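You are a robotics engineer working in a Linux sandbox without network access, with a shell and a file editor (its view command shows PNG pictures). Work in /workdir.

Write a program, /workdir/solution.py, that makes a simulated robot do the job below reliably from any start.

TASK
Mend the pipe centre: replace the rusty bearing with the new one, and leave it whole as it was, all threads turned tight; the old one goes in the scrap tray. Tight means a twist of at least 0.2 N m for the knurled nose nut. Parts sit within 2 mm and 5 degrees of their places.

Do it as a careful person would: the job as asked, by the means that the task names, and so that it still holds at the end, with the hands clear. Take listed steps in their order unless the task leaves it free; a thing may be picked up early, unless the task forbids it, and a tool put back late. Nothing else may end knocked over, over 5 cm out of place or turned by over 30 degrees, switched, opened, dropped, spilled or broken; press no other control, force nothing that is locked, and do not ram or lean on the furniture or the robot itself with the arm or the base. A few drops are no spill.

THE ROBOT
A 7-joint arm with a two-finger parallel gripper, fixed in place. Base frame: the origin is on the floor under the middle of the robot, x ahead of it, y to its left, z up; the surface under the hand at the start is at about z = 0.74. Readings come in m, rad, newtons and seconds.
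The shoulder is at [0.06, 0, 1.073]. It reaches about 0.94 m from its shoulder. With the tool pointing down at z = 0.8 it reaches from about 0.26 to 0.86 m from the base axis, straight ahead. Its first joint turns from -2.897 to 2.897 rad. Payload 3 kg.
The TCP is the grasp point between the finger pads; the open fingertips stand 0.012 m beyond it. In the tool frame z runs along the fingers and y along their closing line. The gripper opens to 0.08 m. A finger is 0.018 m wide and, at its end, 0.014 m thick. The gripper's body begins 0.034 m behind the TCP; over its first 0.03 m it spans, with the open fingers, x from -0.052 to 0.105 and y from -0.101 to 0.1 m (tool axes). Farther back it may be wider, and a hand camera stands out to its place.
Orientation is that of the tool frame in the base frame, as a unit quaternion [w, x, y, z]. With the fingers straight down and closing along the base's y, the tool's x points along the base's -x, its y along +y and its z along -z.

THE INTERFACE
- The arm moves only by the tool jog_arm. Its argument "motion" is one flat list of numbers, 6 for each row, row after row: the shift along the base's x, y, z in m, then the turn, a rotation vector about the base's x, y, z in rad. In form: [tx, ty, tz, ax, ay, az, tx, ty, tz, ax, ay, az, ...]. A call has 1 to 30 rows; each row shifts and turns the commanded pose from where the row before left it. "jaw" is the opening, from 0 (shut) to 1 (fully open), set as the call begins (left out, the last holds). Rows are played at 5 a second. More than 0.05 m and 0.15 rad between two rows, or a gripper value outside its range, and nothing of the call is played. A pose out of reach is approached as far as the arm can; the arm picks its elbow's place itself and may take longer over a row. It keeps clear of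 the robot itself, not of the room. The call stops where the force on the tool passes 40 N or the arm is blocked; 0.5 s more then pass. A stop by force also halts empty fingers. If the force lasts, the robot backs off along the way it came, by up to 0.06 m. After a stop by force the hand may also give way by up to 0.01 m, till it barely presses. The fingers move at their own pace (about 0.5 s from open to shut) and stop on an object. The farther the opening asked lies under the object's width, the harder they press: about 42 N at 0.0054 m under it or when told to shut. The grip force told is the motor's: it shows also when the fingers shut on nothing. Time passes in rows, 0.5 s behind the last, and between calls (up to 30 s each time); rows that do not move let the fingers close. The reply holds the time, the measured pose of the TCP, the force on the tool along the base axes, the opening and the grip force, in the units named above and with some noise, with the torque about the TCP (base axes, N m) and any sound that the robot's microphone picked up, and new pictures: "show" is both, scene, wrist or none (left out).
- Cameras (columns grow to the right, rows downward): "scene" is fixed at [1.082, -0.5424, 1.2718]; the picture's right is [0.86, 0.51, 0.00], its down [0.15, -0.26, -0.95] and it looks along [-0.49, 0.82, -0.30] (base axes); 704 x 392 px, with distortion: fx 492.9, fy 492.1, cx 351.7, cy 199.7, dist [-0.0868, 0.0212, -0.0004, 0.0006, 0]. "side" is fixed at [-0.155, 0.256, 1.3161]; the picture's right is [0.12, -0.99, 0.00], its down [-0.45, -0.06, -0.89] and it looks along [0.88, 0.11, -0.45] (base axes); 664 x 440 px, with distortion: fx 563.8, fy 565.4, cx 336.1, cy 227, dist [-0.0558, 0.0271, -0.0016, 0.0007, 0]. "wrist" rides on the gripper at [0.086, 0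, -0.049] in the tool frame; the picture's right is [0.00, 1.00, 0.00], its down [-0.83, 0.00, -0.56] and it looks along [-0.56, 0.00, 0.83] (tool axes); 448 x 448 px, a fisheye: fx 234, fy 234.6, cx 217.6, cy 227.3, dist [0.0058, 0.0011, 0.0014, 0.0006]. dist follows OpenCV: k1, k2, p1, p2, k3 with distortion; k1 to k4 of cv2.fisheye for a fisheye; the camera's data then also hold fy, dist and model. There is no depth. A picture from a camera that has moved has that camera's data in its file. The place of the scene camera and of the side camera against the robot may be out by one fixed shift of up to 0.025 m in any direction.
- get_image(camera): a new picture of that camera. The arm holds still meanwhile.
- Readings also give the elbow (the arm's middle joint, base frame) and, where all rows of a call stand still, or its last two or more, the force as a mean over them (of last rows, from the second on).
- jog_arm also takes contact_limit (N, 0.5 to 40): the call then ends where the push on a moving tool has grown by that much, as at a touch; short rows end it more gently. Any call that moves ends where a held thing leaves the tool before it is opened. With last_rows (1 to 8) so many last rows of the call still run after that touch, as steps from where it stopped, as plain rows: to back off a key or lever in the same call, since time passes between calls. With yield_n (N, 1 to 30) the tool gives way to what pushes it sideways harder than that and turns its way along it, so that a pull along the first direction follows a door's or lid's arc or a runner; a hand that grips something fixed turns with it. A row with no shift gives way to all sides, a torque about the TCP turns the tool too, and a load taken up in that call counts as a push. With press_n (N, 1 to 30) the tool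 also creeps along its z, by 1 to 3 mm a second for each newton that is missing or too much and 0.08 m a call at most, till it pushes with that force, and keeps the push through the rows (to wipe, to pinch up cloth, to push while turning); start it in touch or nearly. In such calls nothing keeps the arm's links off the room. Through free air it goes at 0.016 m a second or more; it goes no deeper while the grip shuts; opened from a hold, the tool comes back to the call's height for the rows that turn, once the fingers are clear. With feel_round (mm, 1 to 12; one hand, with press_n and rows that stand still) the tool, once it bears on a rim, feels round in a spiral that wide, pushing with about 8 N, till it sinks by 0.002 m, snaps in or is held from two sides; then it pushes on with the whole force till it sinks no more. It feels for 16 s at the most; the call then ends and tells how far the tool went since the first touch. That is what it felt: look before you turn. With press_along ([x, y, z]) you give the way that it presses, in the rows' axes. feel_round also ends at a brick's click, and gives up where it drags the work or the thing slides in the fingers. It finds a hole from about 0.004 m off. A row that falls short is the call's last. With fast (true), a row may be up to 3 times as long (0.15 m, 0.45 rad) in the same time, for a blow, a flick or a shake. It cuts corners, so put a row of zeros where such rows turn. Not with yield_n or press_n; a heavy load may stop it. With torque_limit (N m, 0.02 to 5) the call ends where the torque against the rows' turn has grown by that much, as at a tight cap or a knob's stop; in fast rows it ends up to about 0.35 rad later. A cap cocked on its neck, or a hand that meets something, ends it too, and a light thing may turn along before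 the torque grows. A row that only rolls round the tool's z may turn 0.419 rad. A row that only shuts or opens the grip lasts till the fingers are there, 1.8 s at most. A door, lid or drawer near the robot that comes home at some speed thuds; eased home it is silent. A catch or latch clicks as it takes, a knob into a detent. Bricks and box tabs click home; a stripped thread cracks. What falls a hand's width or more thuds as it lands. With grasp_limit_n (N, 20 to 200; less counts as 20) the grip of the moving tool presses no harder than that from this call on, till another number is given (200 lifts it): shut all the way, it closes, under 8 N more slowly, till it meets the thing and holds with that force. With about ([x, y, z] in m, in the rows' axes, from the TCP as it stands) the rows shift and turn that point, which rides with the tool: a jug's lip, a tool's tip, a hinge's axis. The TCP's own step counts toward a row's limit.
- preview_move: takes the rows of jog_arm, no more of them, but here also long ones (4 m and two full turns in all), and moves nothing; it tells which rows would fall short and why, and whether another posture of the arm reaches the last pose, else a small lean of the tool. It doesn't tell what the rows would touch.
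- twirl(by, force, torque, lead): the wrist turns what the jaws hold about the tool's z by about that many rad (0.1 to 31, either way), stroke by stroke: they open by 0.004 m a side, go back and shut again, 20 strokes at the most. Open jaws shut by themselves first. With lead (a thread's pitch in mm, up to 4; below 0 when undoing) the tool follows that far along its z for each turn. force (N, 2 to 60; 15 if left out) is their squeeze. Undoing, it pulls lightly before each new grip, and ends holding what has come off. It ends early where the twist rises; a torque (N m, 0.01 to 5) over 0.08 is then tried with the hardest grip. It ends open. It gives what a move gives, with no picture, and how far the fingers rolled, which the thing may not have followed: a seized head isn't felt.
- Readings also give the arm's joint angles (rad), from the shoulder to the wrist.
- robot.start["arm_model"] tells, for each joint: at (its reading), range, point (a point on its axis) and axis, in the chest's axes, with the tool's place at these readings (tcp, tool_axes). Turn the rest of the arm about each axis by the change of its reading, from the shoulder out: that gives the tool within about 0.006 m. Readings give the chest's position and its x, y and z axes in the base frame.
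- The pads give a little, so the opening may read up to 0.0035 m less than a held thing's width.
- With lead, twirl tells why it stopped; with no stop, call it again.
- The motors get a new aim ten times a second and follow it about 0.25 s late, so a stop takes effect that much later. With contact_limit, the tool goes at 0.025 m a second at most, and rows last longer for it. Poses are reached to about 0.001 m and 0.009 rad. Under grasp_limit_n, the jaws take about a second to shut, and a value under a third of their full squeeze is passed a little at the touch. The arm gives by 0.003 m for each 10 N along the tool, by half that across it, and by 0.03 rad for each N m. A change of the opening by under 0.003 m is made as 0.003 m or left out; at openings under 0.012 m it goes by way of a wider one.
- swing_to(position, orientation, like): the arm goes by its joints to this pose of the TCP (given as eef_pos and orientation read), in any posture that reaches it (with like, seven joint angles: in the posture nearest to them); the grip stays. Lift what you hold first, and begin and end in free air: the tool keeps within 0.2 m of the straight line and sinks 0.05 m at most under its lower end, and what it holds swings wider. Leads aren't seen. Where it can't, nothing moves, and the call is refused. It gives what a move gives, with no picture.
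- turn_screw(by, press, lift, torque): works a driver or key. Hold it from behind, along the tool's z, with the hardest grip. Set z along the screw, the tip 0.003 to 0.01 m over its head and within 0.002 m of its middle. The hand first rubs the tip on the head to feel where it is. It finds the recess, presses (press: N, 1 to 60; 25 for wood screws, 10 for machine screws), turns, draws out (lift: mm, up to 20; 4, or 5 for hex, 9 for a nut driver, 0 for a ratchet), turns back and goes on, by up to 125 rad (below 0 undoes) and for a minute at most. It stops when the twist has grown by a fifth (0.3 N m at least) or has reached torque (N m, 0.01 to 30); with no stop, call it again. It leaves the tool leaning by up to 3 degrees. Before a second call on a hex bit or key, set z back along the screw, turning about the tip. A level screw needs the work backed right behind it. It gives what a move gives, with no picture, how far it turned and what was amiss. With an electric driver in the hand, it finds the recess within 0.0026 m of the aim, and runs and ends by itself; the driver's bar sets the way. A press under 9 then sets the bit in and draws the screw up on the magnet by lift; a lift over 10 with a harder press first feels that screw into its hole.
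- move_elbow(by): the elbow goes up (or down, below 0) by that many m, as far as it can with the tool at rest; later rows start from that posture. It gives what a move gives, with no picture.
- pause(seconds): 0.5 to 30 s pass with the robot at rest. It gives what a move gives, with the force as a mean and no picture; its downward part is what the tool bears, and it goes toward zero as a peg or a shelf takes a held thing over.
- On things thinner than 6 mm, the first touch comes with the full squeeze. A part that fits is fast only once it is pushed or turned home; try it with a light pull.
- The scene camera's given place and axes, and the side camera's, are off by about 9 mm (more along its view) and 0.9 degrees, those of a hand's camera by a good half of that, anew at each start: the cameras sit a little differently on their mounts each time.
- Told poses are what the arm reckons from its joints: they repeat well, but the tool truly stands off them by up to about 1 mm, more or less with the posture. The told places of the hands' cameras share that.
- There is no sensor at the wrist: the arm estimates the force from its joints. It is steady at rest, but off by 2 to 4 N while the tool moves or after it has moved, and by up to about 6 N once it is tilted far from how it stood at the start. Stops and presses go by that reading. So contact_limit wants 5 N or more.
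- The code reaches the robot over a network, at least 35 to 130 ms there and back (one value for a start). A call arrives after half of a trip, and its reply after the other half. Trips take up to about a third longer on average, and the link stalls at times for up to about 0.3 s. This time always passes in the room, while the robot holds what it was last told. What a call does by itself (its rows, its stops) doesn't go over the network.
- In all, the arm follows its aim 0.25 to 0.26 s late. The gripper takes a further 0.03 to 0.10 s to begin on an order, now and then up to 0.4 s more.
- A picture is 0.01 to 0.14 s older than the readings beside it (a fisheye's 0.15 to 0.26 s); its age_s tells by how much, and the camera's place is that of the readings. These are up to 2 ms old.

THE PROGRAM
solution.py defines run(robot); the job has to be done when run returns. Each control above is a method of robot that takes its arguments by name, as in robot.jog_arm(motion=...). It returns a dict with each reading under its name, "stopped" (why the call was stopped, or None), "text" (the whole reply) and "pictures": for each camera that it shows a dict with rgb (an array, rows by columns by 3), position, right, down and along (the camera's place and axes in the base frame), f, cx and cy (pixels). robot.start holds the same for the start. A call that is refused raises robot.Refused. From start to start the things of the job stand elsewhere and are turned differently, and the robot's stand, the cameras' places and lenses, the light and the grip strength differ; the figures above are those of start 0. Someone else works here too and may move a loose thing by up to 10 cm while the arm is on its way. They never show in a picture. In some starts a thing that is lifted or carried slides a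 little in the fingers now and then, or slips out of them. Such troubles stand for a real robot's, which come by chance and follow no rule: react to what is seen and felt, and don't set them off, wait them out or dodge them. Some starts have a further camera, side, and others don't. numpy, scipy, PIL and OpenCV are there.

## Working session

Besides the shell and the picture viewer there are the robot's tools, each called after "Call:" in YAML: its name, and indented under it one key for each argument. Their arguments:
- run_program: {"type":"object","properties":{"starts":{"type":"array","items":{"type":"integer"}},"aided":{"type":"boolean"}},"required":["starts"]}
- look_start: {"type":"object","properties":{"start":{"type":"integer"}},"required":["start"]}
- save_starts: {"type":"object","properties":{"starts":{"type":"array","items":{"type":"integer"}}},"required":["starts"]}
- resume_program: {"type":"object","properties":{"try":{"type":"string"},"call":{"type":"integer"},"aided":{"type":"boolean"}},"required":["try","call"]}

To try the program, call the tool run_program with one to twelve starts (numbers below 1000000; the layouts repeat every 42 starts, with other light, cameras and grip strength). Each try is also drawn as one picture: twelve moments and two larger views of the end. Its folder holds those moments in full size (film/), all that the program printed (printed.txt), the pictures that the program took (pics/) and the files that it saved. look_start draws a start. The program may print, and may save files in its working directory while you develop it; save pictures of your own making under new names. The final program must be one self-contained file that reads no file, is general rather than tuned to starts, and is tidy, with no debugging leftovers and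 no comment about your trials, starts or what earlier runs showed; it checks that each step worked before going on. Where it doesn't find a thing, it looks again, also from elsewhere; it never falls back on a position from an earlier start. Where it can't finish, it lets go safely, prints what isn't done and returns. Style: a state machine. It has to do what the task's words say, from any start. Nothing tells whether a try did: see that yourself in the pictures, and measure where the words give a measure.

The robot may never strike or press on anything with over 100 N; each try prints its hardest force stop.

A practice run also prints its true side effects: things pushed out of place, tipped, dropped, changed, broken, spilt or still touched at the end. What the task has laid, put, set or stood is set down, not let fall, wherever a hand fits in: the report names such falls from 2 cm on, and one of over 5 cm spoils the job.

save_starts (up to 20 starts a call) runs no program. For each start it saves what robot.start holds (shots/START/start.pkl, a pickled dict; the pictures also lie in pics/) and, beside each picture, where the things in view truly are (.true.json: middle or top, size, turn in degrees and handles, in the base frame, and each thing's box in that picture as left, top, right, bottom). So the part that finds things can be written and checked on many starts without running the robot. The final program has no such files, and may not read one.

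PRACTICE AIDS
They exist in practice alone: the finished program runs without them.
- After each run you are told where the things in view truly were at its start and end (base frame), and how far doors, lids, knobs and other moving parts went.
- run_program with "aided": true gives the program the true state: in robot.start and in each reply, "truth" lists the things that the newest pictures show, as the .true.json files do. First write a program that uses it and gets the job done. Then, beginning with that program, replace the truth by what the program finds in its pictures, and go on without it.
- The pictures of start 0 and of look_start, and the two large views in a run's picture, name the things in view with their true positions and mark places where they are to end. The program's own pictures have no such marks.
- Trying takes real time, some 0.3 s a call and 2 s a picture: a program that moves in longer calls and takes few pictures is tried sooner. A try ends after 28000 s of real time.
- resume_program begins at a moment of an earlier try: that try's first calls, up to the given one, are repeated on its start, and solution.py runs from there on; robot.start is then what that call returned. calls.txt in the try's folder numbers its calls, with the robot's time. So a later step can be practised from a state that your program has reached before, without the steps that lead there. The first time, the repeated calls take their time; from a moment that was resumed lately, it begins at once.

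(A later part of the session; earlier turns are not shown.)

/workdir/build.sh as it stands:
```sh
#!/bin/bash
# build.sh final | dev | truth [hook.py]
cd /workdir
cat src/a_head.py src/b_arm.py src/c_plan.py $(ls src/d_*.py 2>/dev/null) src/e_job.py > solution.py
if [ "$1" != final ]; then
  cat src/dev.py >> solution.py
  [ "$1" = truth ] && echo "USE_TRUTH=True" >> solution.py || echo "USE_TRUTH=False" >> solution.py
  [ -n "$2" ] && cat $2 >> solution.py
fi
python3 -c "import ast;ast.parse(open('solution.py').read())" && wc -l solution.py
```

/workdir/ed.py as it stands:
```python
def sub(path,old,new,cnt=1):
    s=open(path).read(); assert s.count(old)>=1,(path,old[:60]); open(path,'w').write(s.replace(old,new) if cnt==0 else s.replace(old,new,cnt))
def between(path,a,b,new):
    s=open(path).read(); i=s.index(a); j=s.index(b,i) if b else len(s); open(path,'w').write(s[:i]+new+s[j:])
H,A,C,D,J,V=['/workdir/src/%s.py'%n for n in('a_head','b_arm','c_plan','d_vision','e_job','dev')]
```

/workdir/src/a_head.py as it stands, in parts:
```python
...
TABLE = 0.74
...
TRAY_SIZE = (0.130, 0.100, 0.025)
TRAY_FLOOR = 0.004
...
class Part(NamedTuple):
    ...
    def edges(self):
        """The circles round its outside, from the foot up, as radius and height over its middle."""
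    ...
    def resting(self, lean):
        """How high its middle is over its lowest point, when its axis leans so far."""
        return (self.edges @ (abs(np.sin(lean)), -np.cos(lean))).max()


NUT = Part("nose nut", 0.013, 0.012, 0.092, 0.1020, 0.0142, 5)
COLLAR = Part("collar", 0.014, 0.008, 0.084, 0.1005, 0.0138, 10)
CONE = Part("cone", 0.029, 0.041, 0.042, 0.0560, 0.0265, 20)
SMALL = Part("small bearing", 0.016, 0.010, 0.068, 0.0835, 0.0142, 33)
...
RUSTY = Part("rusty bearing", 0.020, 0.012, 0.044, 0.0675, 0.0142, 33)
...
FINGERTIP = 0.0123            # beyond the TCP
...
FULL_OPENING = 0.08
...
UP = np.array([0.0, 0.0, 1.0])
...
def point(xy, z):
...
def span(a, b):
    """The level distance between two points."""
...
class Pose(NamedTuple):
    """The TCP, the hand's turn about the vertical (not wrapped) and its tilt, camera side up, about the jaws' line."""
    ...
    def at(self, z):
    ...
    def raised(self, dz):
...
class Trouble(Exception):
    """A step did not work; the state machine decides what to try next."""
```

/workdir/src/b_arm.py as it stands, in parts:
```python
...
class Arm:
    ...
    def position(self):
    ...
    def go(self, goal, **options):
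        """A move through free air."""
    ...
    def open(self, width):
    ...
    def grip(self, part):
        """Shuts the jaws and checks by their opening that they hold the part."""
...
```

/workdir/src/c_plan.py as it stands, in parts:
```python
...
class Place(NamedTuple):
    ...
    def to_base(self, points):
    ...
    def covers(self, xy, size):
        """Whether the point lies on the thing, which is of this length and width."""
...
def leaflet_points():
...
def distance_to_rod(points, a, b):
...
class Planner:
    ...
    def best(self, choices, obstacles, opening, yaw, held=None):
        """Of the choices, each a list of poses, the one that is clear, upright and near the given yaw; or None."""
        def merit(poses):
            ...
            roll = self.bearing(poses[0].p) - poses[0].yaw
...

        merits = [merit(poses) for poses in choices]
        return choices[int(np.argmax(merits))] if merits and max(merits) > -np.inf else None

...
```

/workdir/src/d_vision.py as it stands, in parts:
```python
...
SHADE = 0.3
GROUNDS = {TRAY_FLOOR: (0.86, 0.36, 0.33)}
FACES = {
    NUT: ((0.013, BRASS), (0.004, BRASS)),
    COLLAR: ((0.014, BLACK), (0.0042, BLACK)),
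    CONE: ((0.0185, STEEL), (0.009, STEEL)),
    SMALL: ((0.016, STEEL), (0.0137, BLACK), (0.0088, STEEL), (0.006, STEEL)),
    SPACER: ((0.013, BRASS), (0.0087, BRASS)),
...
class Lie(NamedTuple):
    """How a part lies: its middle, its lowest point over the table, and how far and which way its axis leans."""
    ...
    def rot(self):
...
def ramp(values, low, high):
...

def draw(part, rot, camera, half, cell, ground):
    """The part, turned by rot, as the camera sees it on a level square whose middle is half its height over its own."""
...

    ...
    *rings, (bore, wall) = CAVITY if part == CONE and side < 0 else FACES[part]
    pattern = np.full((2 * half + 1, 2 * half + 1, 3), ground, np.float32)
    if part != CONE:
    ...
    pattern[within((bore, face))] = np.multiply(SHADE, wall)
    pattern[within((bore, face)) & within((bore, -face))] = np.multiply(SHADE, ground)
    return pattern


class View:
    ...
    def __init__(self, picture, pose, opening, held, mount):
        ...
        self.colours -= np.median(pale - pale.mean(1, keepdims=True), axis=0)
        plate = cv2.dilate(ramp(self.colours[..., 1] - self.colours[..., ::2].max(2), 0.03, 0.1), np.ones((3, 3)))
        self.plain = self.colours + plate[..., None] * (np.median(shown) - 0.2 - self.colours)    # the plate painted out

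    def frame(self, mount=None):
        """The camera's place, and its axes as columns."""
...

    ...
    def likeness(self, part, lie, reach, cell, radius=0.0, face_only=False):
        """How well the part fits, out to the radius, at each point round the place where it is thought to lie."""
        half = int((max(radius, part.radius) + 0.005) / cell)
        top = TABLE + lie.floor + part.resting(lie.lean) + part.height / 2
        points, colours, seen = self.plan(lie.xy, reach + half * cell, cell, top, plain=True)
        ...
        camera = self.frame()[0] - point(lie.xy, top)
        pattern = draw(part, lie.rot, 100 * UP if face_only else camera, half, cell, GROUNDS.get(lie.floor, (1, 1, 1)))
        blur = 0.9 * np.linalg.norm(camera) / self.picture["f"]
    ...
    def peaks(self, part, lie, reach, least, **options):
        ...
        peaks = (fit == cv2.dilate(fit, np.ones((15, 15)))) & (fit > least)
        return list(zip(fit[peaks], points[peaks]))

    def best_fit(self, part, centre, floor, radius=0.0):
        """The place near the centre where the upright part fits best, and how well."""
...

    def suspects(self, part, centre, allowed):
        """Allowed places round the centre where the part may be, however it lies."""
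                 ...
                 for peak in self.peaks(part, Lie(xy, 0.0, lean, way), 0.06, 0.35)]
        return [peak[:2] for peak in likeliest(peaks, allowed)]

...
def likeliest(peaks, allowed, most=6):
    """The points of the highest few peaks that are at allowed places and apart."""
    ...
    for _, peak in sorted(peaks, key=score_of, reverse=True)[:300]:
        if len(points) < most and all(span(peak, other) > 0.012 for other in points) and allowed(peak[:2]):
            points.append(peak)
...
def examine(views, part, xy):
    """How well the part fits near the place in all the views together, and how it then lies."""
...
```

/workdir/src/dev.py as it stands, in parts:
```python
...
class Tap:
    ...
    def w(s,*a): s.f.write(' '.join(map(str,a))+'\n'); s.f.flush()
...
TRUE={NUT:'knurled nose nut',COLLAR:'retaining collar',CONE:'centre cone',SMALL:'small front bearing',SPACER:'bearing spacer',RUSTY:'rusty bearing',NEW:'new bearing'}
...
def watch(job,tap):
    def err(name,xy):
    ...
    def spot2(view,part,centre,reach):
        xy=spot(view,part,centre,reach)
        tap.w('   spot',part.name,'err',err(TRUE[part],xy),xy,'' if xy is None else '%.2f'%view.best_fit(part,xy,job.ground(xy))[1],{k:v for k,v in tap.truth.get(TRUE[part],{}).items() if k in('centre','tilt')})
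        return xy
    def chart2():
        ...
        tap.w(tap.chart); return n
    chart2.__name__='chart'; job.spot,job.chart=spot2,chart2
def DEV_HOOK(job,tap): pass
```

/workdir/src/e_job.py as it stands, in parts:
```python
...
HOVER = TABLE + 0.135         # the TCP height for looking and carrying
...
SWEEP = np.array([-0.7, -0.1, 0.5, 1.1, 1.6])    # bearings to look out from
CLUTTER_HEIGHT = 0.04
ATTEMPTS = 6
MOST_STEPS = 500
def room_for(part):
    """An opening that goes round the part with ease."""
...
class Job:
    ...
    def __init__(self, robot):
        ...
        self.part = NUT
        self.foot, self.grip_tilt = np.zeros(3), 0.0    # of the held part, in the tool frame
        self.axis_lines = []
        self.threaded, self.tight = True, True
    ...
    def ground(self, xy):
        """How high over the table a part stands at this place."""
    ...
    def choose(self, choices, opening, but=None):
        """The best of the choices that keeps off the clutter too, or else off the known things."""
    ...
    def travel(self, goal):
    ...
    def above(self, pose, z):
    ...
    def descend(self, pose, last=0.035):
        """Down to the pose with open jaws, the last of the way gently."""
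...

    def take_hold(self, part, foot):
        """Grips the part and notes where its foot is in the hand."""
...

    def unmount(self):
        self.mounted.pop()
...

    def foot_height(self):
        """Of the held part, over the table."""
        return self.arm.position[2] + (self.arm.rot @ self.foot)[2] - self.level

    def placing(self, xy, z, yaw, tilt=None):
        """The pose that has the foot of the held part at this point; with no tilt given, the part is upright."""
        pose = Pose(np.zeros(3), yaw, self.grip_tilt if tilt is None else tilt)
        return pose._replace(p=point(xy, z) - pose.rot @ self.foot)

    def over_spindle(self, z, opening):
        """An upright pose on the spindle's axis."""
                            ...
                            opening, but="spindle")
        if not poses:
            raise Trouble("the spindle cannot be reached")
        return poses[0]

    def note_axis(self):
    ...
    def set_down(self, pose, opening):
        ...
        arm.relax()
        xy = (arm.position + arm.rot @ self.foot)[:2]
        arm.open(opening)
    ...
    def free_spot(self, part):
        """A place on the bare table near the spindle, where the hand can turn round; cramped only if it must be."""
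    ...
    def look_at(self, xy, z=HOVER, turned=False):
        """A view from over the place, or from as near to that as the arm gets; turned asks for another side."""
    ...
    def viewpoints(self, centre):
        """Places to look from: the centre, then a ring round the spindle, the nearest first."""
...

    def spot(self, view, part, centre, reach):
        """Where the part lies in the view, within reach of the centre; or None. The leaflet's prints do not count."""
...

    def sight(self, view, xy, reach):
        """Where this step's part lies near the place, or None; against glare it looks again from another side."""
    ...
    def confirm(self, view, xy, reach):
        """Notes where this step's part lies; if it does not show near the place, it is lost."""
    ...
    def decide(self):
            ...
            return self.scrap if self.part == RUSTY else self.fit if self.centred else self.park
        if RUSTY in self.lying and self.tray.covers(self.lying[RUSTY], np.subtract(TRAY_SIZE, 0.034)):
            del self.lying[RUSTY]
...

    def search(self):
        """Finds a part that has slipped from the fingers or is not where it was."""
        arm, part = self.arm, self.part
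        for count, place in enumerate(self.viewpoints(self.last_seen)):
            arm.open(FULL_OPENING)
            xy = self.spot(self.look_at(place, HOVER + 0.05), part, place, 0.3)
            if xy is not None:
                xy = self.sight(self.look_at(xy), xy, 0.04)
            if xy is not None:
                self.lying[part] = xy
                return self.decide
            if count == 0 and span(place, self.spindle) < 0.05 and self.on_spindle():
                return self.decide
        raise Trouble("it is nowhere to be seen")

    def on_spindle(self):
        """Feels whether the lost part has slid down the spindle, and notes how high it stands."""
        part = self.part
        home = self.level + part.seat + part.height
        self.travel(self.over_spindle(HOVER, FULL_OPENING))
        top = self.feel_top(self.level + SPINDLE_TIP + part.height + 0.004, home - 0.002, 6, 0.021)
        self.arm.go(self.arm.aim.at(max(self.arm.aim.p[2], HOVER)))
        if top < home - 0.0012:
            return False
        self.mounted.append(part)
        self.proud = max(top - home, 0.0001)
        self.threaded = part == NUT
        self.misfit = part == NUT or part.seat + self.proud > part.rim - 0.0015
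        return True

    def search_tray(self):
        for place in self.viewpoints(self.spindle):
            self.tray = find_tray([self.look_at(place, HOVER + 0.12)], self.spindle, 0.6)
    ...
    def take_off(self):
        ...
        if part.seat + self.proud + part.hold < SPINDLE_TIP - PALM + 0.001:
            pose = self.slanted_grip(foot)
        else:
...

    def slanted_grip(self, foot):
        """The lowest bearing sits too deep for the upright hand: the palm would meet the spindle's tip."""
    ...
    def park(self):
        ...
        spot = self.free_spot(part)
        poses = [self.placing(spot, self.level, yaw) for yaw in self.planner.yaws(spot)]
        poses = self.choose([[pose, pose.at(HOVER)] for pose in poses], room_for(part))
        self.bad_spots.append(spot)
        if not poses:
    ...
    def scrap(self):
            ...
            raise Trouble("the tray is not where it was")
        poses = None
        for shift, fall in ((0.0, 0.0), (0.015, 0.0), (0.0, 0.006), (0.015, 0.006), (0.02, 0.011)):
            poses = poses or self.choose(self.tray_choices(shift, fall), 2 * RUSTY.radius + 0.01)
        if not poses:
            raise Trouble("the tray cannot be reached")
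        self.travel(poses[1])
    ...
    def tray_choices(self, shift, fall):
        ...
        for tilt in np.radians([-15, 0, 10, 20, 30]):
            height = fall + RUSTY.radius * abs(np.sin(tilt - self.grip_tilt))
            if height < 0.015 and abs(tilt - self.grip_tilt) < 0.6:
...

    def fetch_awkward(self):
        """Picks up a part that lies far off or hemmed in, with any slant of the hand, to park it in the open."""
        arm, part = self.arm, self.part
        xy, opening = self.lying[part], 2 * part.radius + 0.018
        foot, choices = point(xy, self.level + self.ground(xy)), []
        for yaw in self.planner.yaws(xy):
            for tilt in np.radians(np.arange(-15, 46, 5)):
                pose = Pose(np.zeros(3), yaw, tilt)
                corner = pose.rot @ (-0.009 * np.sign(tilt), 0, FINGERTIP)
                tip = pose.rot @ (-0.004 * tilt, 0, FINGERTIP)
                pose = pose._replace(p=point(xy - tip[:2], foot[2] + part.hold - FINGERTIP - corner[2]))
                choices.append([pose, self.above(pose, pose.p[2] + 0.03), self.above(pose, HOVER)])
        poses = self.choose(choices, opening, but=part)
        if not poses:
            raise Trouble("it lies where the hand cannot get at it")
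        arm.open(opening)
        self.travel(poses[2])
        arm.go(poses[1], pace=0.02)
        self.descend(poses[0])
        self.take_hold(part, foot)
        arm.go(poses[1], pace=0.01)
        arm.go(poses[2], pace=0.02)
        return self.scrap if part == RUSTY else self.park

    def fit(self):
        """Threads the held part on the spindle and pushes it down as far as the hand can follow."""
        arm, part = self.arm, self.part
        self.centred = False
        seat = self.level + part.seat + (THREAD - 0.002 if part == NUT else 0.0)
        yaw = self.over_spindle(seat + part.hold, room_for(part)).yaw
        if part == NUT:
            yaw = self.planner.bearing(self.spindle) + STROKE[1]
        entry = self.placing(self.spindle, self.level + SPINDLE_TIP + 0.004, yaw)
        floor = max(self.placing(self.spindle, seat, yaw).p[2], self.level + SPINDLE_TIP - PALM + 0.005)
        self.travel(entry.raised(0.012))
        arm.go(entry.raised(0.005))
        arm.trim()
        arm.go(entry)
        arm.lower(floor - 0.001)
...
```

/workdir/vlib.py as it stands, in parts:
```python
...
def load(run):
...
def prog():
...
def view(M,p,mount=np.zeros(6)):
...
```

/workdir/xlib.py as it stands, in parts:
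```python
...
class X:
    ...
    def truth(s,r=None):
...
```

```bash
cd /workdir && cat > p4.py <<'E'
from ed import *
between(D,"        plate = cv2.dilate(","    def frame(",'''        self.plain = self.on_plain_ground(np.median(shown))

    def on_plain_ground(self, grey):
        """The colours with the green plate and the red tray painted grey, like the table."""
        red, green, blue = cv2.split(self.colours)
        plate = cv2.dilate(ramp(green - np.maximum(red, blue), 0.03, 0.1), np.ones((3, 3)))[..., None]
        tray = cv2.dilate(ramp(red - np.maximum(green, blue), R0, R1), np.ones((RD, RD)))[..., None]
        return self.colours + plate * (grey - 0.2 - self.colours) + tray * (red[..., None] + RA - self.colours)

''')
sub(D,"GROUNDS = {TRAY_FLOOR: (0.86, 0.36, 0.33)}\n","R0,R1,RD,RA=.6,.75,1,.1\n")
sub(D,", half, cell, GROUNDS.get(lie.floor, (1, 1, 1)))",", half, cell)")
sub(D,"def draw(part, rot, camera, half, cell, ground):","def draw(part, rot, camera, half, cell):")
sub(D,"np.full((2 * half + 1, 2 * half + 1, 3), ground, np.float32)","np.ones((2 * half + 1, 2 * half + 1, 3), np.float32)")
sub(D,"= np.multiply(SHADE, ground)","= SHADE")
E
python3 p4.py; cat > t2.py <<'E'
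from vlib import *
M=prog(); G=M.draw.__globals__
S=pickle.load(open('flat.pkl','rb'))
for cfg in [(.6,.75,1,.1),(.6,.75,3,.1),(.5,.7,1,.1),(.5,.7,1,.25),(.55,.7,3,.2)]:
    G['R0'],G['R1'],G['RD'],G['RA']=cfg; R={}
    for run,p,name,xy,fl in S:
        part=[q for q in M.FACES if q.name==name][0]
        if name[:2] not in('ru','no','sp'): continue
        v=view(M,p,p['mount']); f,s=v.best_fit(part,xy,fl)
        if s>0.05: R.setdefault('117nut' if '117' in run and abs(xy[0]-.631)<.002 else part.name[:5],[]).append(s)
    P=[p for p in load('runs/018_start86') if p['n'] in(214,218,222,225)]
    e=[view(M,p,p['mount']).likeness(M.RUSTY,M.Lie(np.array([.571,.367]),0,1.57,1.17),.005,.001)[1].max() for p in P]
    print(cfg,' '.join('%s %.2f/%.2f'%(k,np.min(v),np.median(v)) for k,v in sorted(R.items())),np.round(e,2))
E
python3 t2.py
```

```text
(0.6, 0.75, 1, 0.1) 117nut 0.69/0.76 nose  0.77/0.90 rusty 0.84/0.88 space 0.84/0.90 [0.81 0.89 0.84 0.8 ]
(0.6, 0.75, 3, 0.1) 117nut 0.69/0.76 nose  0.77/0.90 rusty 0.87/0.88 space 0.84/0.90 [0.81 0.89 0.84 0.8 ]
(0.5, 0.7, 1, 0.1) 117nut 0.69/0.76 nose  0.77/0.90 rusty 0.88/0.90 space 0.84/0.90 [0.81 0.89 0.84 0.8 ]
(0.5, 0.7, 1, 0.25) 117nut 0.69/0.76 nose  0.77/0.90 rusty 0.87/0.89 space 0.84/0.90 [0.81 0.89 0.84 0.8 ]
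(0.55, 0.7, 3, 0.2) 117nut 0.69/0.76 nose  0.77/0.90 rusty 0.85/0.87 space 0.84/0.90 [0.81 0.89 0.84 0.8 ]
```

```bash
cd /workdir && cat > p5.py <<'E'
from ed import *
sub(D,"R0,R1,RD,RA=.6,.75,1,.1\n","")
sub(D,"R0, R1), np.ones((RD, RD)))","0.6, 0.75), np.ones((3, 3)))")
sub(D,"red[..., None] + RA -","red[..., None] + 0.1 -")
# rivals for any lie
between(D,"    def best_fit(","    def suspects(",'''    def best_fit(self, part, lie, radius=0.0):
        """How well the part fits at best near the place where it is thought to lie, and where that is."""
        points, fit = self.likeness(part, lie, 0.005, 0.0005, radius)
        return fit.max(), points.reshape(-1, 3)[fit.argmax(), :2]

    def rival(self, part, lie):
        """How well another part fits at best in the stead of this one."""
        camera, top = self.frame()[0], point(lie.xy, TABLE + lie.floor + part.level(lie.lean))
        ray = (top - camera)[:2] / (top - camera)[2]
        return max(self.best_fit(other, lie._replace(xy=lie.xy + ray * (other.level(lie.lean) - part.level(lie.lean))),
                                 part.radius)[0] for other in FACES if other != part)

    def find(self, part, centre, reach, floor, allowed, least):
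        """The place of the part, upright and floor high at an allowed place within reach of the centre; or None."""
        peaks = self.peaks(part, Lie(centre, floor), reach, least - 0.25, face_only=True)
        fits = [self.best_fit(part, Lie(xy, floor)) for xy in likeliest(peaks, allowed)]
        return next((xy for score, xy in sorted(fits, key=score_of, reverse=True)
                     if score > least and score > self.rival(part, Lie(xy, floor)) - 0.03), None)

''')
sub(D,"return list(zip(fit[peaks], points[peaks]))","return list(zip(fit[peaks], points[peaks][:, :2]))")
sub(D,"return [peak[:2] for peak in likeliest(peaks, allowed)]","return likeliest(peaks, allowed)")
sub(D,"allowed(peak[:2]):","allowed(peak):")
sub(D,"top = TABLE + lie.floor + part.resting(lie.lean) + part.height / 2","top = TABLE + lie.floor + part.level(lie.lean)")
sub(H,'''(abs(np.sin(lean)), -np.cos(lean))).max()
''','''(abs(np.sin(lean)), -np.cos(lean))).max()

    def level(self, lean):
        """The height at which it is drawn: that of its top, when it is upright."""
        return self.resting(lean) + self.height / 2
''')
# ---- job
sub(J,"        self.foot, self.grip_tilt = np.zeros(3), 0.0    # of the held part, in the tool frame\n",
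'''        self.lie = None                       # of a part that needs a slanted grip
        self.middle = np.zeros(3)             # of the held part, in the tool frame
        self.grip_tilt = 0.0                  # the hand's tilt that has the held part upright
''')
between(J,"    def take_hold(","    def unmount(",'''    def take_hold(self, part, foot, lean=0.0):
        """Grips the part, whose middle is over the foot, and notes how it sits in the hand."""
        self.arm.grip(part)
        self.middle = self.arm.rot.T @ (foot + part.resting(lean) * UP - self.arm.position) * (1, 0, 1)
        self.grip_tilt, self.centred = self.arm.aim.tilt - lean, False
        self.lying.pop(part, None)

''')
between(J,"    def foot_height(","    def over_spindle(",'''    def foot_height(self):
        """Of the held, upright part, over the table."""
        return self.arm.position[2] + (self.arm.rot @ self.middle)[2] - self.part.height / 2 - self.level

    def placing(self, xy, z, yaw, tilt=None):
        """The pose that has the held part over the place, its lowest point at z; with no tilt given, it is upright."""
        pose = Pose(np.zeros(3), yaw, self.grip_tilt if tilt is None else tilt)
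        return pose._replace(p=point(xy, z + self.part.resting(pose.tilt - self.grip_tilt)) - pose.rot @ self.middle)

''')
sub(J,"arm.rot @ self.foot)[:2]","arm.rot @ self.middle)[:2]")
between(J,"    def spot(","    def sight(",'''    def possible(self, view, part):
        """A test for places where the part may show: not on other parts, and not among the leaflet's prints."""
        taken = [xy for other, xy in self.lying.items() if other != part] + [self.spindle]
        page = self.leaflet.to_base(leaflet_points()) if self.leaflet else np.zeros((1, 3))
        return lambda xy: (min(span(xy, other) for other in taken) > 0.02
                           and distance_to_rod(page, view.frame()[0], point(xy, TABLE + part.height)) > 0.011)

    def leniency(self, part):
        """Each search that has failed lowers the likeness asked of a part."""
        return 0.05 * min(self.failures["search", part], 3)

    def spot(self, view, part, centre, reach):
        """Where the part stands upright in the view, within reach of the centre; or None."""
        allowed, least = self.possible(view, part), 0.62 - self.leniency(part)
        xy = view.find(part, centre, reach, self.ground(centre), allowed, least)
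        if xy is not None and self.ground(xy) != self.ground(centre):
            xy = view.find(part, xy, 0.02, self.ground(xy), allowed, least)
        return xy

''')
between(J,"    def search(self):","    def on_spindle(",'''    def search(self):
        """Finds a part that has slipped from the fingers or is not where it was."""
        part, ruled_out = self.part, []
        if span(self.last_seen, self.spindle) < 0.05 and self.on_spindle():
            return self.decide
        self.arm.open(FULL_OPENING)
        for place in self.viewpoints(self.last_seen):
            view = self.look_at(place, HOVER + 0.05)
            finds = [examine([view], part, xy) for xy in view.suspects(part, place, self.possible(view, part))]
            for score, lie in sorted(finds, key=lambda find: 0.3 * span(find[1].xy, place) - find[0]):
                if score > 0.7 - self.leniency(part) and all(span(lie.xy, xy) > 0.025 for xy in ruled_out):
                    ruled_out.append(lie.xy)
                    state = self.identify(lie.xy)
                    if state:
                        return state
        raise Trouble("it is nowhere to be seen")

    def identify(self, xy):
        """Looks at the place from two sides; if the lost part is there, tells the state that goes on with it."""
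        part, views = self.part, [self.look_at(xy), self.look_at(xy, turned=True)]
        score, lie = examine(views, part, xy)
        if (score < 0.7 - self.leniency(part) or score < np.mean([view.rival(part, lie) for view in views]) - 0.03
                or not self.possible(views[0], part)(lie.xy)):
            return None
        self.lying[part], self.lie = lie.xy, lie
        upright = abs(lie.lean) < 0.2 and any(self.spot(view, part, lie.xy, 0.01) is not None for view in views)
        return self.decide if upright or self.is_scrapped() else self.fetch_awkward

    def is_scrapped(self):
        return RUSTY in self.lying and self.tray and self.tray.covers(self.lying[RUSTY], np.subtract(TRAY_SIZE, 0.03))

''')
sub(J,"if RUSTY in self.lying and self.tray.covers(self.lying[RUSTY], np.subtract(TRAY_SIZE, 0.034)):","if self.is_scrapped():")
between(J,"        poses = [self.placing(spot, self.level, yaw)","        self.bad_spots.append(spot)",'''        poses = None
        for tilt in (self.grip_tilt, *sorted(TILTS, key=lambda tilt: abs(tilt - self.grip_tilt))[:6]):
            choices = [self.placing(spot, self.level, yaw, tilt) for yaw in self.planner.yaws(spot)]
            poses = poses or self.choose([[pose, pose.at(HOVER)] for pose in choices], room_for(part))
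''')
between(J,"            height = fall + RUSTY.radius","        return choices",'''            if fall + RUSTY.radius * abs(np.sin(tilt - self.grip_tilt)) < 0.015 and abs(tilt - self.grip_tilt) < 0.6:
                poses = [self.placing(xy, self.level + TRAY_FLOOR + fall, yaw, tilt) for yaw in self.planner.yaws(xy)]
                choices += [[pose, self.above(pose, HOVER)] for pose in poses]
''')
sub(J,'''        if not poses:
            return self.fetch_awkward
''','''        if not poses:
            self.lie = Lie(xy, self.ground(xy))
            return self.fetch_awkward
''')
between(J,"    def fetch_awkward(","    def fit(",'''    def fetch_awkward(self):
        """Picks up a part that lies far off, hemmed in or tipped over, to park it upright in the open."""
        arm, part, lie = self.arm, self.part, self.lie
        foot, opening = point(lie.xy, self.level + lie.floor), 2 * part.radius + 0.018
        grips, poses = self.slanted_grips(lie, foot), None
        for most in np.radians([5, 40, 55, 70, 130]):
            choices = [[pose, self.above(pose, pose.p[2] + 0.03), self.above(pose, HOVER)] for pose, lean in grips
                       if abs(pose.tilt - lean - np.mean(TILTS)) < np.ptp(TILTS) / 2 - 0.1 + most]
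            poses = poses or self.choose(choices, opening, but=part)
        if not poses:
            raise Trouble("it lies where the hand cannot get at it")
        arm.open(opening)
        self.travel(poses[2])
        del self.lying[part]
        arm.go(poses[1], pace=0.02)
        self.descend(poses[0])
        self.take_hold(part, foot, next(lean for pose, lean in grips if pose is poses[0]))
        arm.go(poses[1], pace=0.01)
        arm.go(poses[2], pace=0.02)
        return self.scrap if part == RUSTY and abs(lie.lean) < 0.2 else self.park

    def slanted_grips(self, lie, foot):
        """Grips across the part's level diameter, each with the part's lean in the sense of the hand's tilt."""
        part, yaws, grips = self.part, self.planner.yaws(foot), []
        waist = foot + part.resting(lie.lean) * UP + lie.rot[:, 2] * part.edges[:2, 1].mean()
        sides = [(lie.way + count * np.pi, lie.lean * (-1) ** count) for count in range(-4, 5)]
        sides += [(yaw, lie.lean * np.cos(yaw - lie.way)) for yaw in yaws if abs(lie.lean * np.sin(yaw - lie.way)) < 0.2]
        alike = 2 * np.pi if part == CONE else np.pi
        for yaw, lean in sides:
            for tilt in TILTS if yaws.min() <= yaw <= yaws.max() else ():
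                pose = Pose(np.zeros(3), yaw, tilt)
                pose = pose._replace(p=waist - 0.006 * pose.rot[:, 2])
                corner = pose.p + pose.rot @ (-0.009 * np.sign(tilt), 0, FINGERTIP)
                flips = np.round((tilt - lean - np.mean(TILTS)) / alike)
                grips.append((pose.raised(max(foot[2] + 0.002 - corner[2], 0.0)), lean + flips * alike))
        return grips

''')
sub(J,"CLUTTER_HEIGHT = 0.04\n","TILTS = np.radians(np.arange(-25, 56, 5))    # of the hand, near the table\nCLUTTER_HEIGHT = 0.04\n")
sub(J,"def slanted_grip(self","def deep_grip(self"); sub(J,"pose = self.slanted_grip(foot)","pose = self.deep_grip(foot)")
sub(V,"view.best_fit(part,xy,job.ground(xy))[1]","view.best_fit(part,Lie(xy,job.ground(xy)))[0]")
sub(V,"    chart2.__name__=",'''    ex=examine
    def ex2(views,part,xy):
        s,l=ex(views,part,xy)
        if len(views)>1 or s>.62: tap.w('   examine',len(views),part.name,'%.2f'%s,'err',err(TRUE[part],l.xy),'floor %.3f lean %.0f way %.0f'%(l.floor,np.degrees(l.lean),np.degrees(l.way)),'rival %.2f'%np.mean([v.rival(part,l) for v in views]) if len(views)>1 else '',{k:v for k,v in tap.truth.get(TRUE[part],{}).items() if k in('centre','tilt','yaw')} if len(views)>1 else '')
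        return s,l
    globals()['examine']=ex2
    chart2.__name__=''')
E
python3 p5.py; cat > hook3.py <<'E'
def DEV_HOOK(job,tap):
    # practice: tip each part over once, when it is first fetched
    fetch=job.fetch; done=set(); arm=job.arm
    rng=np.random.default_rng(int(abs(tap.start['eef_pos'][1])*1e5))
    def fetch2():
        part=job.part
        if part in done or part==RUSTY: return fetch()
        done.add(part); xy=job.lying[part]; arm.open(FULL_OPENING); xy=job.confirm(job.look_at(xy),xy,0.13)
        foot=point(xy,job.level+job.ground(xy)); op=room_for(part)
        grips=[[p,job.above(p,p.p[2]+.03),job.above(p,HOVER)] for p,l in job.slanted_grips(Lie(xy),foot) if abs(p.tilt-np.radians(45))<.01]
        poses=job.choose(grips,op,but=part)
        if not poses: return fetch()
        arm.open(op); job.travel(poses[2]); job.descend(poses[0]); job.take_hold(part,foot); arm.go(poses[2],pace=.02)
        spot=job.free_spot(part); yaws=job.planner.yaws(spot); rng.shuffle(yaws); P=None
        for h in (.01,.02,.03,.04):
            P=P or job.choose([[job.placing(spot,job.level+h,y,np.radians(-43)),job.placing(spot,job.level+.11,y,np.radians(-43))] for y in yaws[:8]],op)
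        if not P: return job.park
        job.travel(P[1]); arm.go(P[0],pace=.015,settle=2); arm.open(op); arm.go(P[1]); tap.w('   tipped',part.name)
        job.last_seen=spot
        return job.decide
    fetch2.__name__='fetch'; job.fetch=fetch2
E
./build.sh dev hook3.py
```

```text
1573 solution.py
```

Call:
run_program:
  starts: [84,89,91,95,98,101]
  aided: true

```text
start 84: the program ran to its end; ended at 1866 s after 970 calls; force stops 2, the hardest at 40 N; side effects: none; picture: runs/019_start84/film.png
truly, at the start (base frame, m): new bearing middle [0.606, 0.56, 0.746], turned -14.0 degrees; centre cone middle [0.488, 0.559, 0.802], turned -45.0 degrees; retaining collar middle [0.488, 0.559, 0.828], turned -45.0 degrees; knurled nose nut middle [0.488, 0.559, 0.838], turned -45.0 degrees; centre scrap top [0.63, 0.408, 0.744], turned -16.0 degrees
truly, at the end (base frame, m): new bearing middle [0.488, 0.559, 0.79], turned -52.0 degrees; bearing spacer middle [0.488, 0.559, 0.802], turned -33.0 degrees; small front bearing middle [0.488, 0.559, 0.813], turned -135.0 degrees; centre cone middle [0.365, 0.632, 0.767], turned -118.0 degrees; retaining collar middle [0.43, 0.42, 0.744], turned -79.0 degrees; knurled nose nut middle [0.349, 0.499, 0.746], turned -29.0 degrees; rusty bearing middle [0.63, 0.412, 0.75], turned -78.0 degrees; centre scrap top [0.63, 0.408, 0.744], turned -16.0 degrees; scrap tray middle [0.63, 0.408, 0.752], turned -16.0 degrees; leaflet middle [0.737, 0.723, 0.873], turned -34.0 degrees
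#284 fetch, spacer: the jaws shut to 0 mm, which is not the spacer
#458 search, small bearing: it is nowhere to be seen
#550 fetch, small bearing: a turn of the hand was stopped
#643 fetch_awkward, cone: the jaws shut to 0 mm, which is not the cone
#746 search, cone: it is nowhere to be seen
#765 fetch_awkward, cone: the jaws shut to 0 mm, which is not the cone
#809 park, cone: it is not where it should lie
#848 fetch_awkward, cone: the jaws shut to 0 mm, which is not the cone
#907 fetch_awkward, cone: the jaws shut to 0 mm, which is not the cone
#927 fetch_awkward, cone: the jaws shut to 0 mm, which is not the cone
#966 fetch_awkward, cone: the jaws shut to 0 mm, which is not the cone
#970 Not done: the cone is not in its place; the collar is not in its place; the nose nut is not in its place; the nose nut is not tight

start 89: the program ran to its end; ended at 2297 s after 1343 calls; force stops 0; side effects: none; picture: runs/019_start89/film.png
truly, at the start (base frame, m): new bearing middle [0.297, 0.714, 0.746], turned 176.0 degrees; centre cone middle [0.417, 0.559, 0.802], turned -45.0 degrees; retaining collar middle [0.417, 0.559, 0.828], turned -45.0 degrees; knurled nose nut middle [0.417, 0.559, 0.838], turned -45.0 degrees; centre scrap top [0.554, 0.27, 0.744], turned -16.0 degrees; scrap tray middle [0.554, 0.27, 0.752], turned -16.0 degrees
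truly, at the end (base frame, m): new bearing middle [0.417, 0.559, 0.79], turned 163.0 degrees; centre cone middle [0.417, 0.558, 0.802], turned -55.0 degrees; retaining collar middle [0.418, 0.558, 0.828], turned -150.0 degrees; knurled nose nut middle [0.417, 0.559, 0.838], turned 90.0 degrees; rusty bearing middle [0.553, 0.273, 0.75], turned -132.0 degrees; centre scrap top [0.554, 0.27, 0.744], turned -16.0 degrees; leaflet middle [0.545, 0.821, 0.873], turned -31.0 degrees; scrap tray middle [0.554, 0.27, 0.752], turned -16.0 degrees
#114 park, nose nut: it slipped out of the fingers
#136 park, collar: it slipped out of the fingers
#315 search, new bearing: it is nowhere to be seen
#403 search, new bearing: it is nowhere to be seen
#551 search, new bearing: it is nowhere to be seen
#569 fetch_awkward, new bearing: something is in the way of the fingers
#890 search, small bearing: it is nowhere to be seen
#987 fetch, cone: it slipped out of the fingers
#1062 fetch, collar: it slipped out of the fingers
#1274 tighten, nose nut: it turns under 0.20 N m
#1341 The nose nut holds against 0.30 N m.
#1343 Done: the pipe centre is mended.

start 91: the program ran to its end; ended at 749 s after 479 calls; force stops 1, the hardest at 40 N; side effects: centre cone is still touched; picture: runs/019_start91/film.png
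truly, at the start (base frame, m): new bearing middle [0.533, 0.395, 0.746], turned 76.0 degrees; centre cone middle [0.573, 0.502, 0.802], turned 135.0 degrees; retaining collar middle [0.573, 0.502, 0.828], turned 135.0 degrees; knurled nose nut middle [0.573, 0.502, 0.838], turned 135.0 degrees; centre scrap top [0.288, 0.718, 0.744], turned 143.0 degrees; leaflet middle [0.428, 0.264, 0.873], turned 140.0 degrees; shim case middle [0.007, 0.573, 0.757], turned 129.0 degrees
truly, at the end (base frame, m): new bearing middle [0.573, 0.502, 0.79], turned 5.0 degrees; bearing spacer middle [0.573, 0.503, 0.802], turned -90.0 degrees; small front bearing middle [0.573, 0.502, 0.813], turned 135.0 degrees; centre cone middle [0.257, 0.563, 0.768], turned -165.0 degrees; retaining collar middle [0.694, 0.403, 0.744], turned 123.0 degrees; knurled nose nut middle [0.431, 0.563, 0.746], turned -50.0 degrees; rusty bearing middle [0.286, 0.72, 0.75], turned 72.0 degrees; centre scrap top [0.288, 0.718, 0.744], turned 143.0 degrees; scrap tray middle [0.288, 0.718, 0.752], turned 143.0 degrees; shim case middle [0.007, 0.573, 0.757], turned 129.0 degrees; leaflet middle [0.428, 0.264, 0.873], turned 140.0 degrees
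#435 park, cone: something is in the way
#442 park, cone: something is in the way
#450 park, cone: something is in the way
#457 park, cone: something is in the way
#464 park, cone: something is in the way
#471 park, cone: something is in the way
#479 give_up, cone: something is in the way
#479 Not done: the cone is not in its place; the collar is not in its place; the nose nut is not in its place; the nose nut is not tight

start 95: the program ran to its end; ended at 1255 s after 867 calls; force stops 0; side effects: none; picture: runs/019_start95/film.png
truly, at the start (base frame, m): new bearing middle [0.271, 0.707, 0.746], turned -74.0 degrees; centre cone middle [0.382, 0.594, 0.802], turned -45.0 degrees; retaining collar middle [0.382, 0.594, 0.828], turned -45.0 degrees; knurled nose nut middle [0.382, 0.594, 0.838], turned -45.0 degrees; centre scrap top [0.655, 0.453, 0.744], turned -84.0 degrees
truly, at the end (base frame, m): 
#298 fetch, spacer: the jaws shut to 0 mm, which is not the spacer
#436 fetch, cone: it slipped out of the fingers
#471 fit, cone: it slipped out of the fingers
#590 fit, collar: it slipped out of the fingers
#613 fetch_awkward, collar: it slipped out of the fingers
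#691 fetch, nose nut: it slipped out of the fingers
#865 The nose nut holds against 0.28 N m.
#867 Done: the pipe centre is mended.

start 98: the program ran to its end; ended at 1968 s after 1088 calls; force stops 0; side effects: none; picture: runs/019_start98/film.png
truly, at the start (base frame, m): new bearing middle [0.399, 0.577, 0.746], turned -27.0 degrees; centre cone middle [0.523, 0.594, 0.802], turned -45.0 degrees; retaining collar middle [0.523, 0.594, 0.828], turned -45.0 degrees; knurled nose nut middle [0.523, 0.594, 0.838], turned -45.0 degrees; centre scrap top [0.609, 0.364, 0.744], turned -23.0 degrees
truly, at the end (base frame, m): new bearing middle [0.524, 0.594, 0.79], turned -100.0 degrees; bearing spacer middle [0.523, 0.594, 0.802], turned 89.0 degrees; small front bearing middle [0.523, 0.594, 0.813], turned -61.0 degrees; centre cone middle [0.426, 0.55, 0.76], turned -173.0 degrees; retaining collar middle [0.644, 0.494, 0.744], turned -57.0 degrees; knurled nose nut middle [0.463, 0.455, 0.746], turned 3.0 degrees; rusty bearing middle [0.605, 0.368, 0.75], turned -121.0 degrees; centre scrap top [0.609, 0.364, 0.744], turned -23.0 degrees; scrap tray middle [0.609, 0.364, 0.752], turned -23.0 degrees; leaflet middle [0.686, 0.826, 0.873], turned -42.0 degrees
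#410 fetch_awkward, small bearing: something is in the way of the fingers
#564 search, small bearing: it is nowhere to be seen
#652 fetch_awkward, small bearing: it lies where the hand cannot get at it
#661 fetch, small bearing: it is not where it should lie
#673 fetch_awkward, small bearing: it lies where the hand cannot get at it
#682 fetch, small bearing: it is not where it should lie
#706 fetch_awkward, small bearing: it lies where the hand cannot get at it
#715 fetch, small bearing: it is not where it should lie
#815 fetch_awkward, cone: it lies where the hand cannot get at it
#824 fetch, cone: it is not where it should lie
#907 fetch_awkward, cone: it lies where the hand cannot get at it
#915 fetch, cone: it is not where it should lie
#944 fetch_awkward, cone: the jaws shut to 0 mm, which is not the cone
#962 fetch_awkward, cone: it lies where the hand cannot get at it
#974 fetch, cone: it is not where it should lie
#996 fetch_awkward, cone: it lies where the hand cannot get at it
#1004 fetch, cone: it is not where it should lie
#1084 fetch_awkward, cone: the jaws shut to 0 mm, which is not the cone
#1088 Not done: the cone is not in its place; the collar is not in its place; the nose nut is not in its place; the nose nut is not tight

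start 101: the program ran to its end; ended at 1291 s after 838 calls; force stops 0; side effects: none; picture: runs/019_start101/film.png
truly, at the start (base frame, m): new bearing middle [0.215, 0.723, 0.746], turned -54.0 degrees; centre cone middle [0.453, 0.594, 0.802], turned -45.0 degrees; retaining collar middle [0.453, 0.594, 0.828], turned -45.0 degrees; knurled nose nut middle [0.453, 0.594, 0.838], turned -45.0 degrees; centre scrap top [0.728, 0.349, 0.744], turned -55.0 degrees
truly, at the end (base frame, m): 
#149 park, cone: it slipped out of the fingers
#189 lift_off, spacer: it slipped out of the fingers
#446 fetch, cone: something is in the way of the fingers
#457 fetch, cone: something is in the way of the fingers
#474 fetch, cone: it slipped out of the fingers
#512 fetch, cone: it slipped out of the fingers
#545 fetch, cone: it slipped out of the fingers
#683 fetch, nose nut: it slipped out of the fingers
#836 The nose nut holds against 0.30 N m.
#838 Done: the pipe centre is mended.
```

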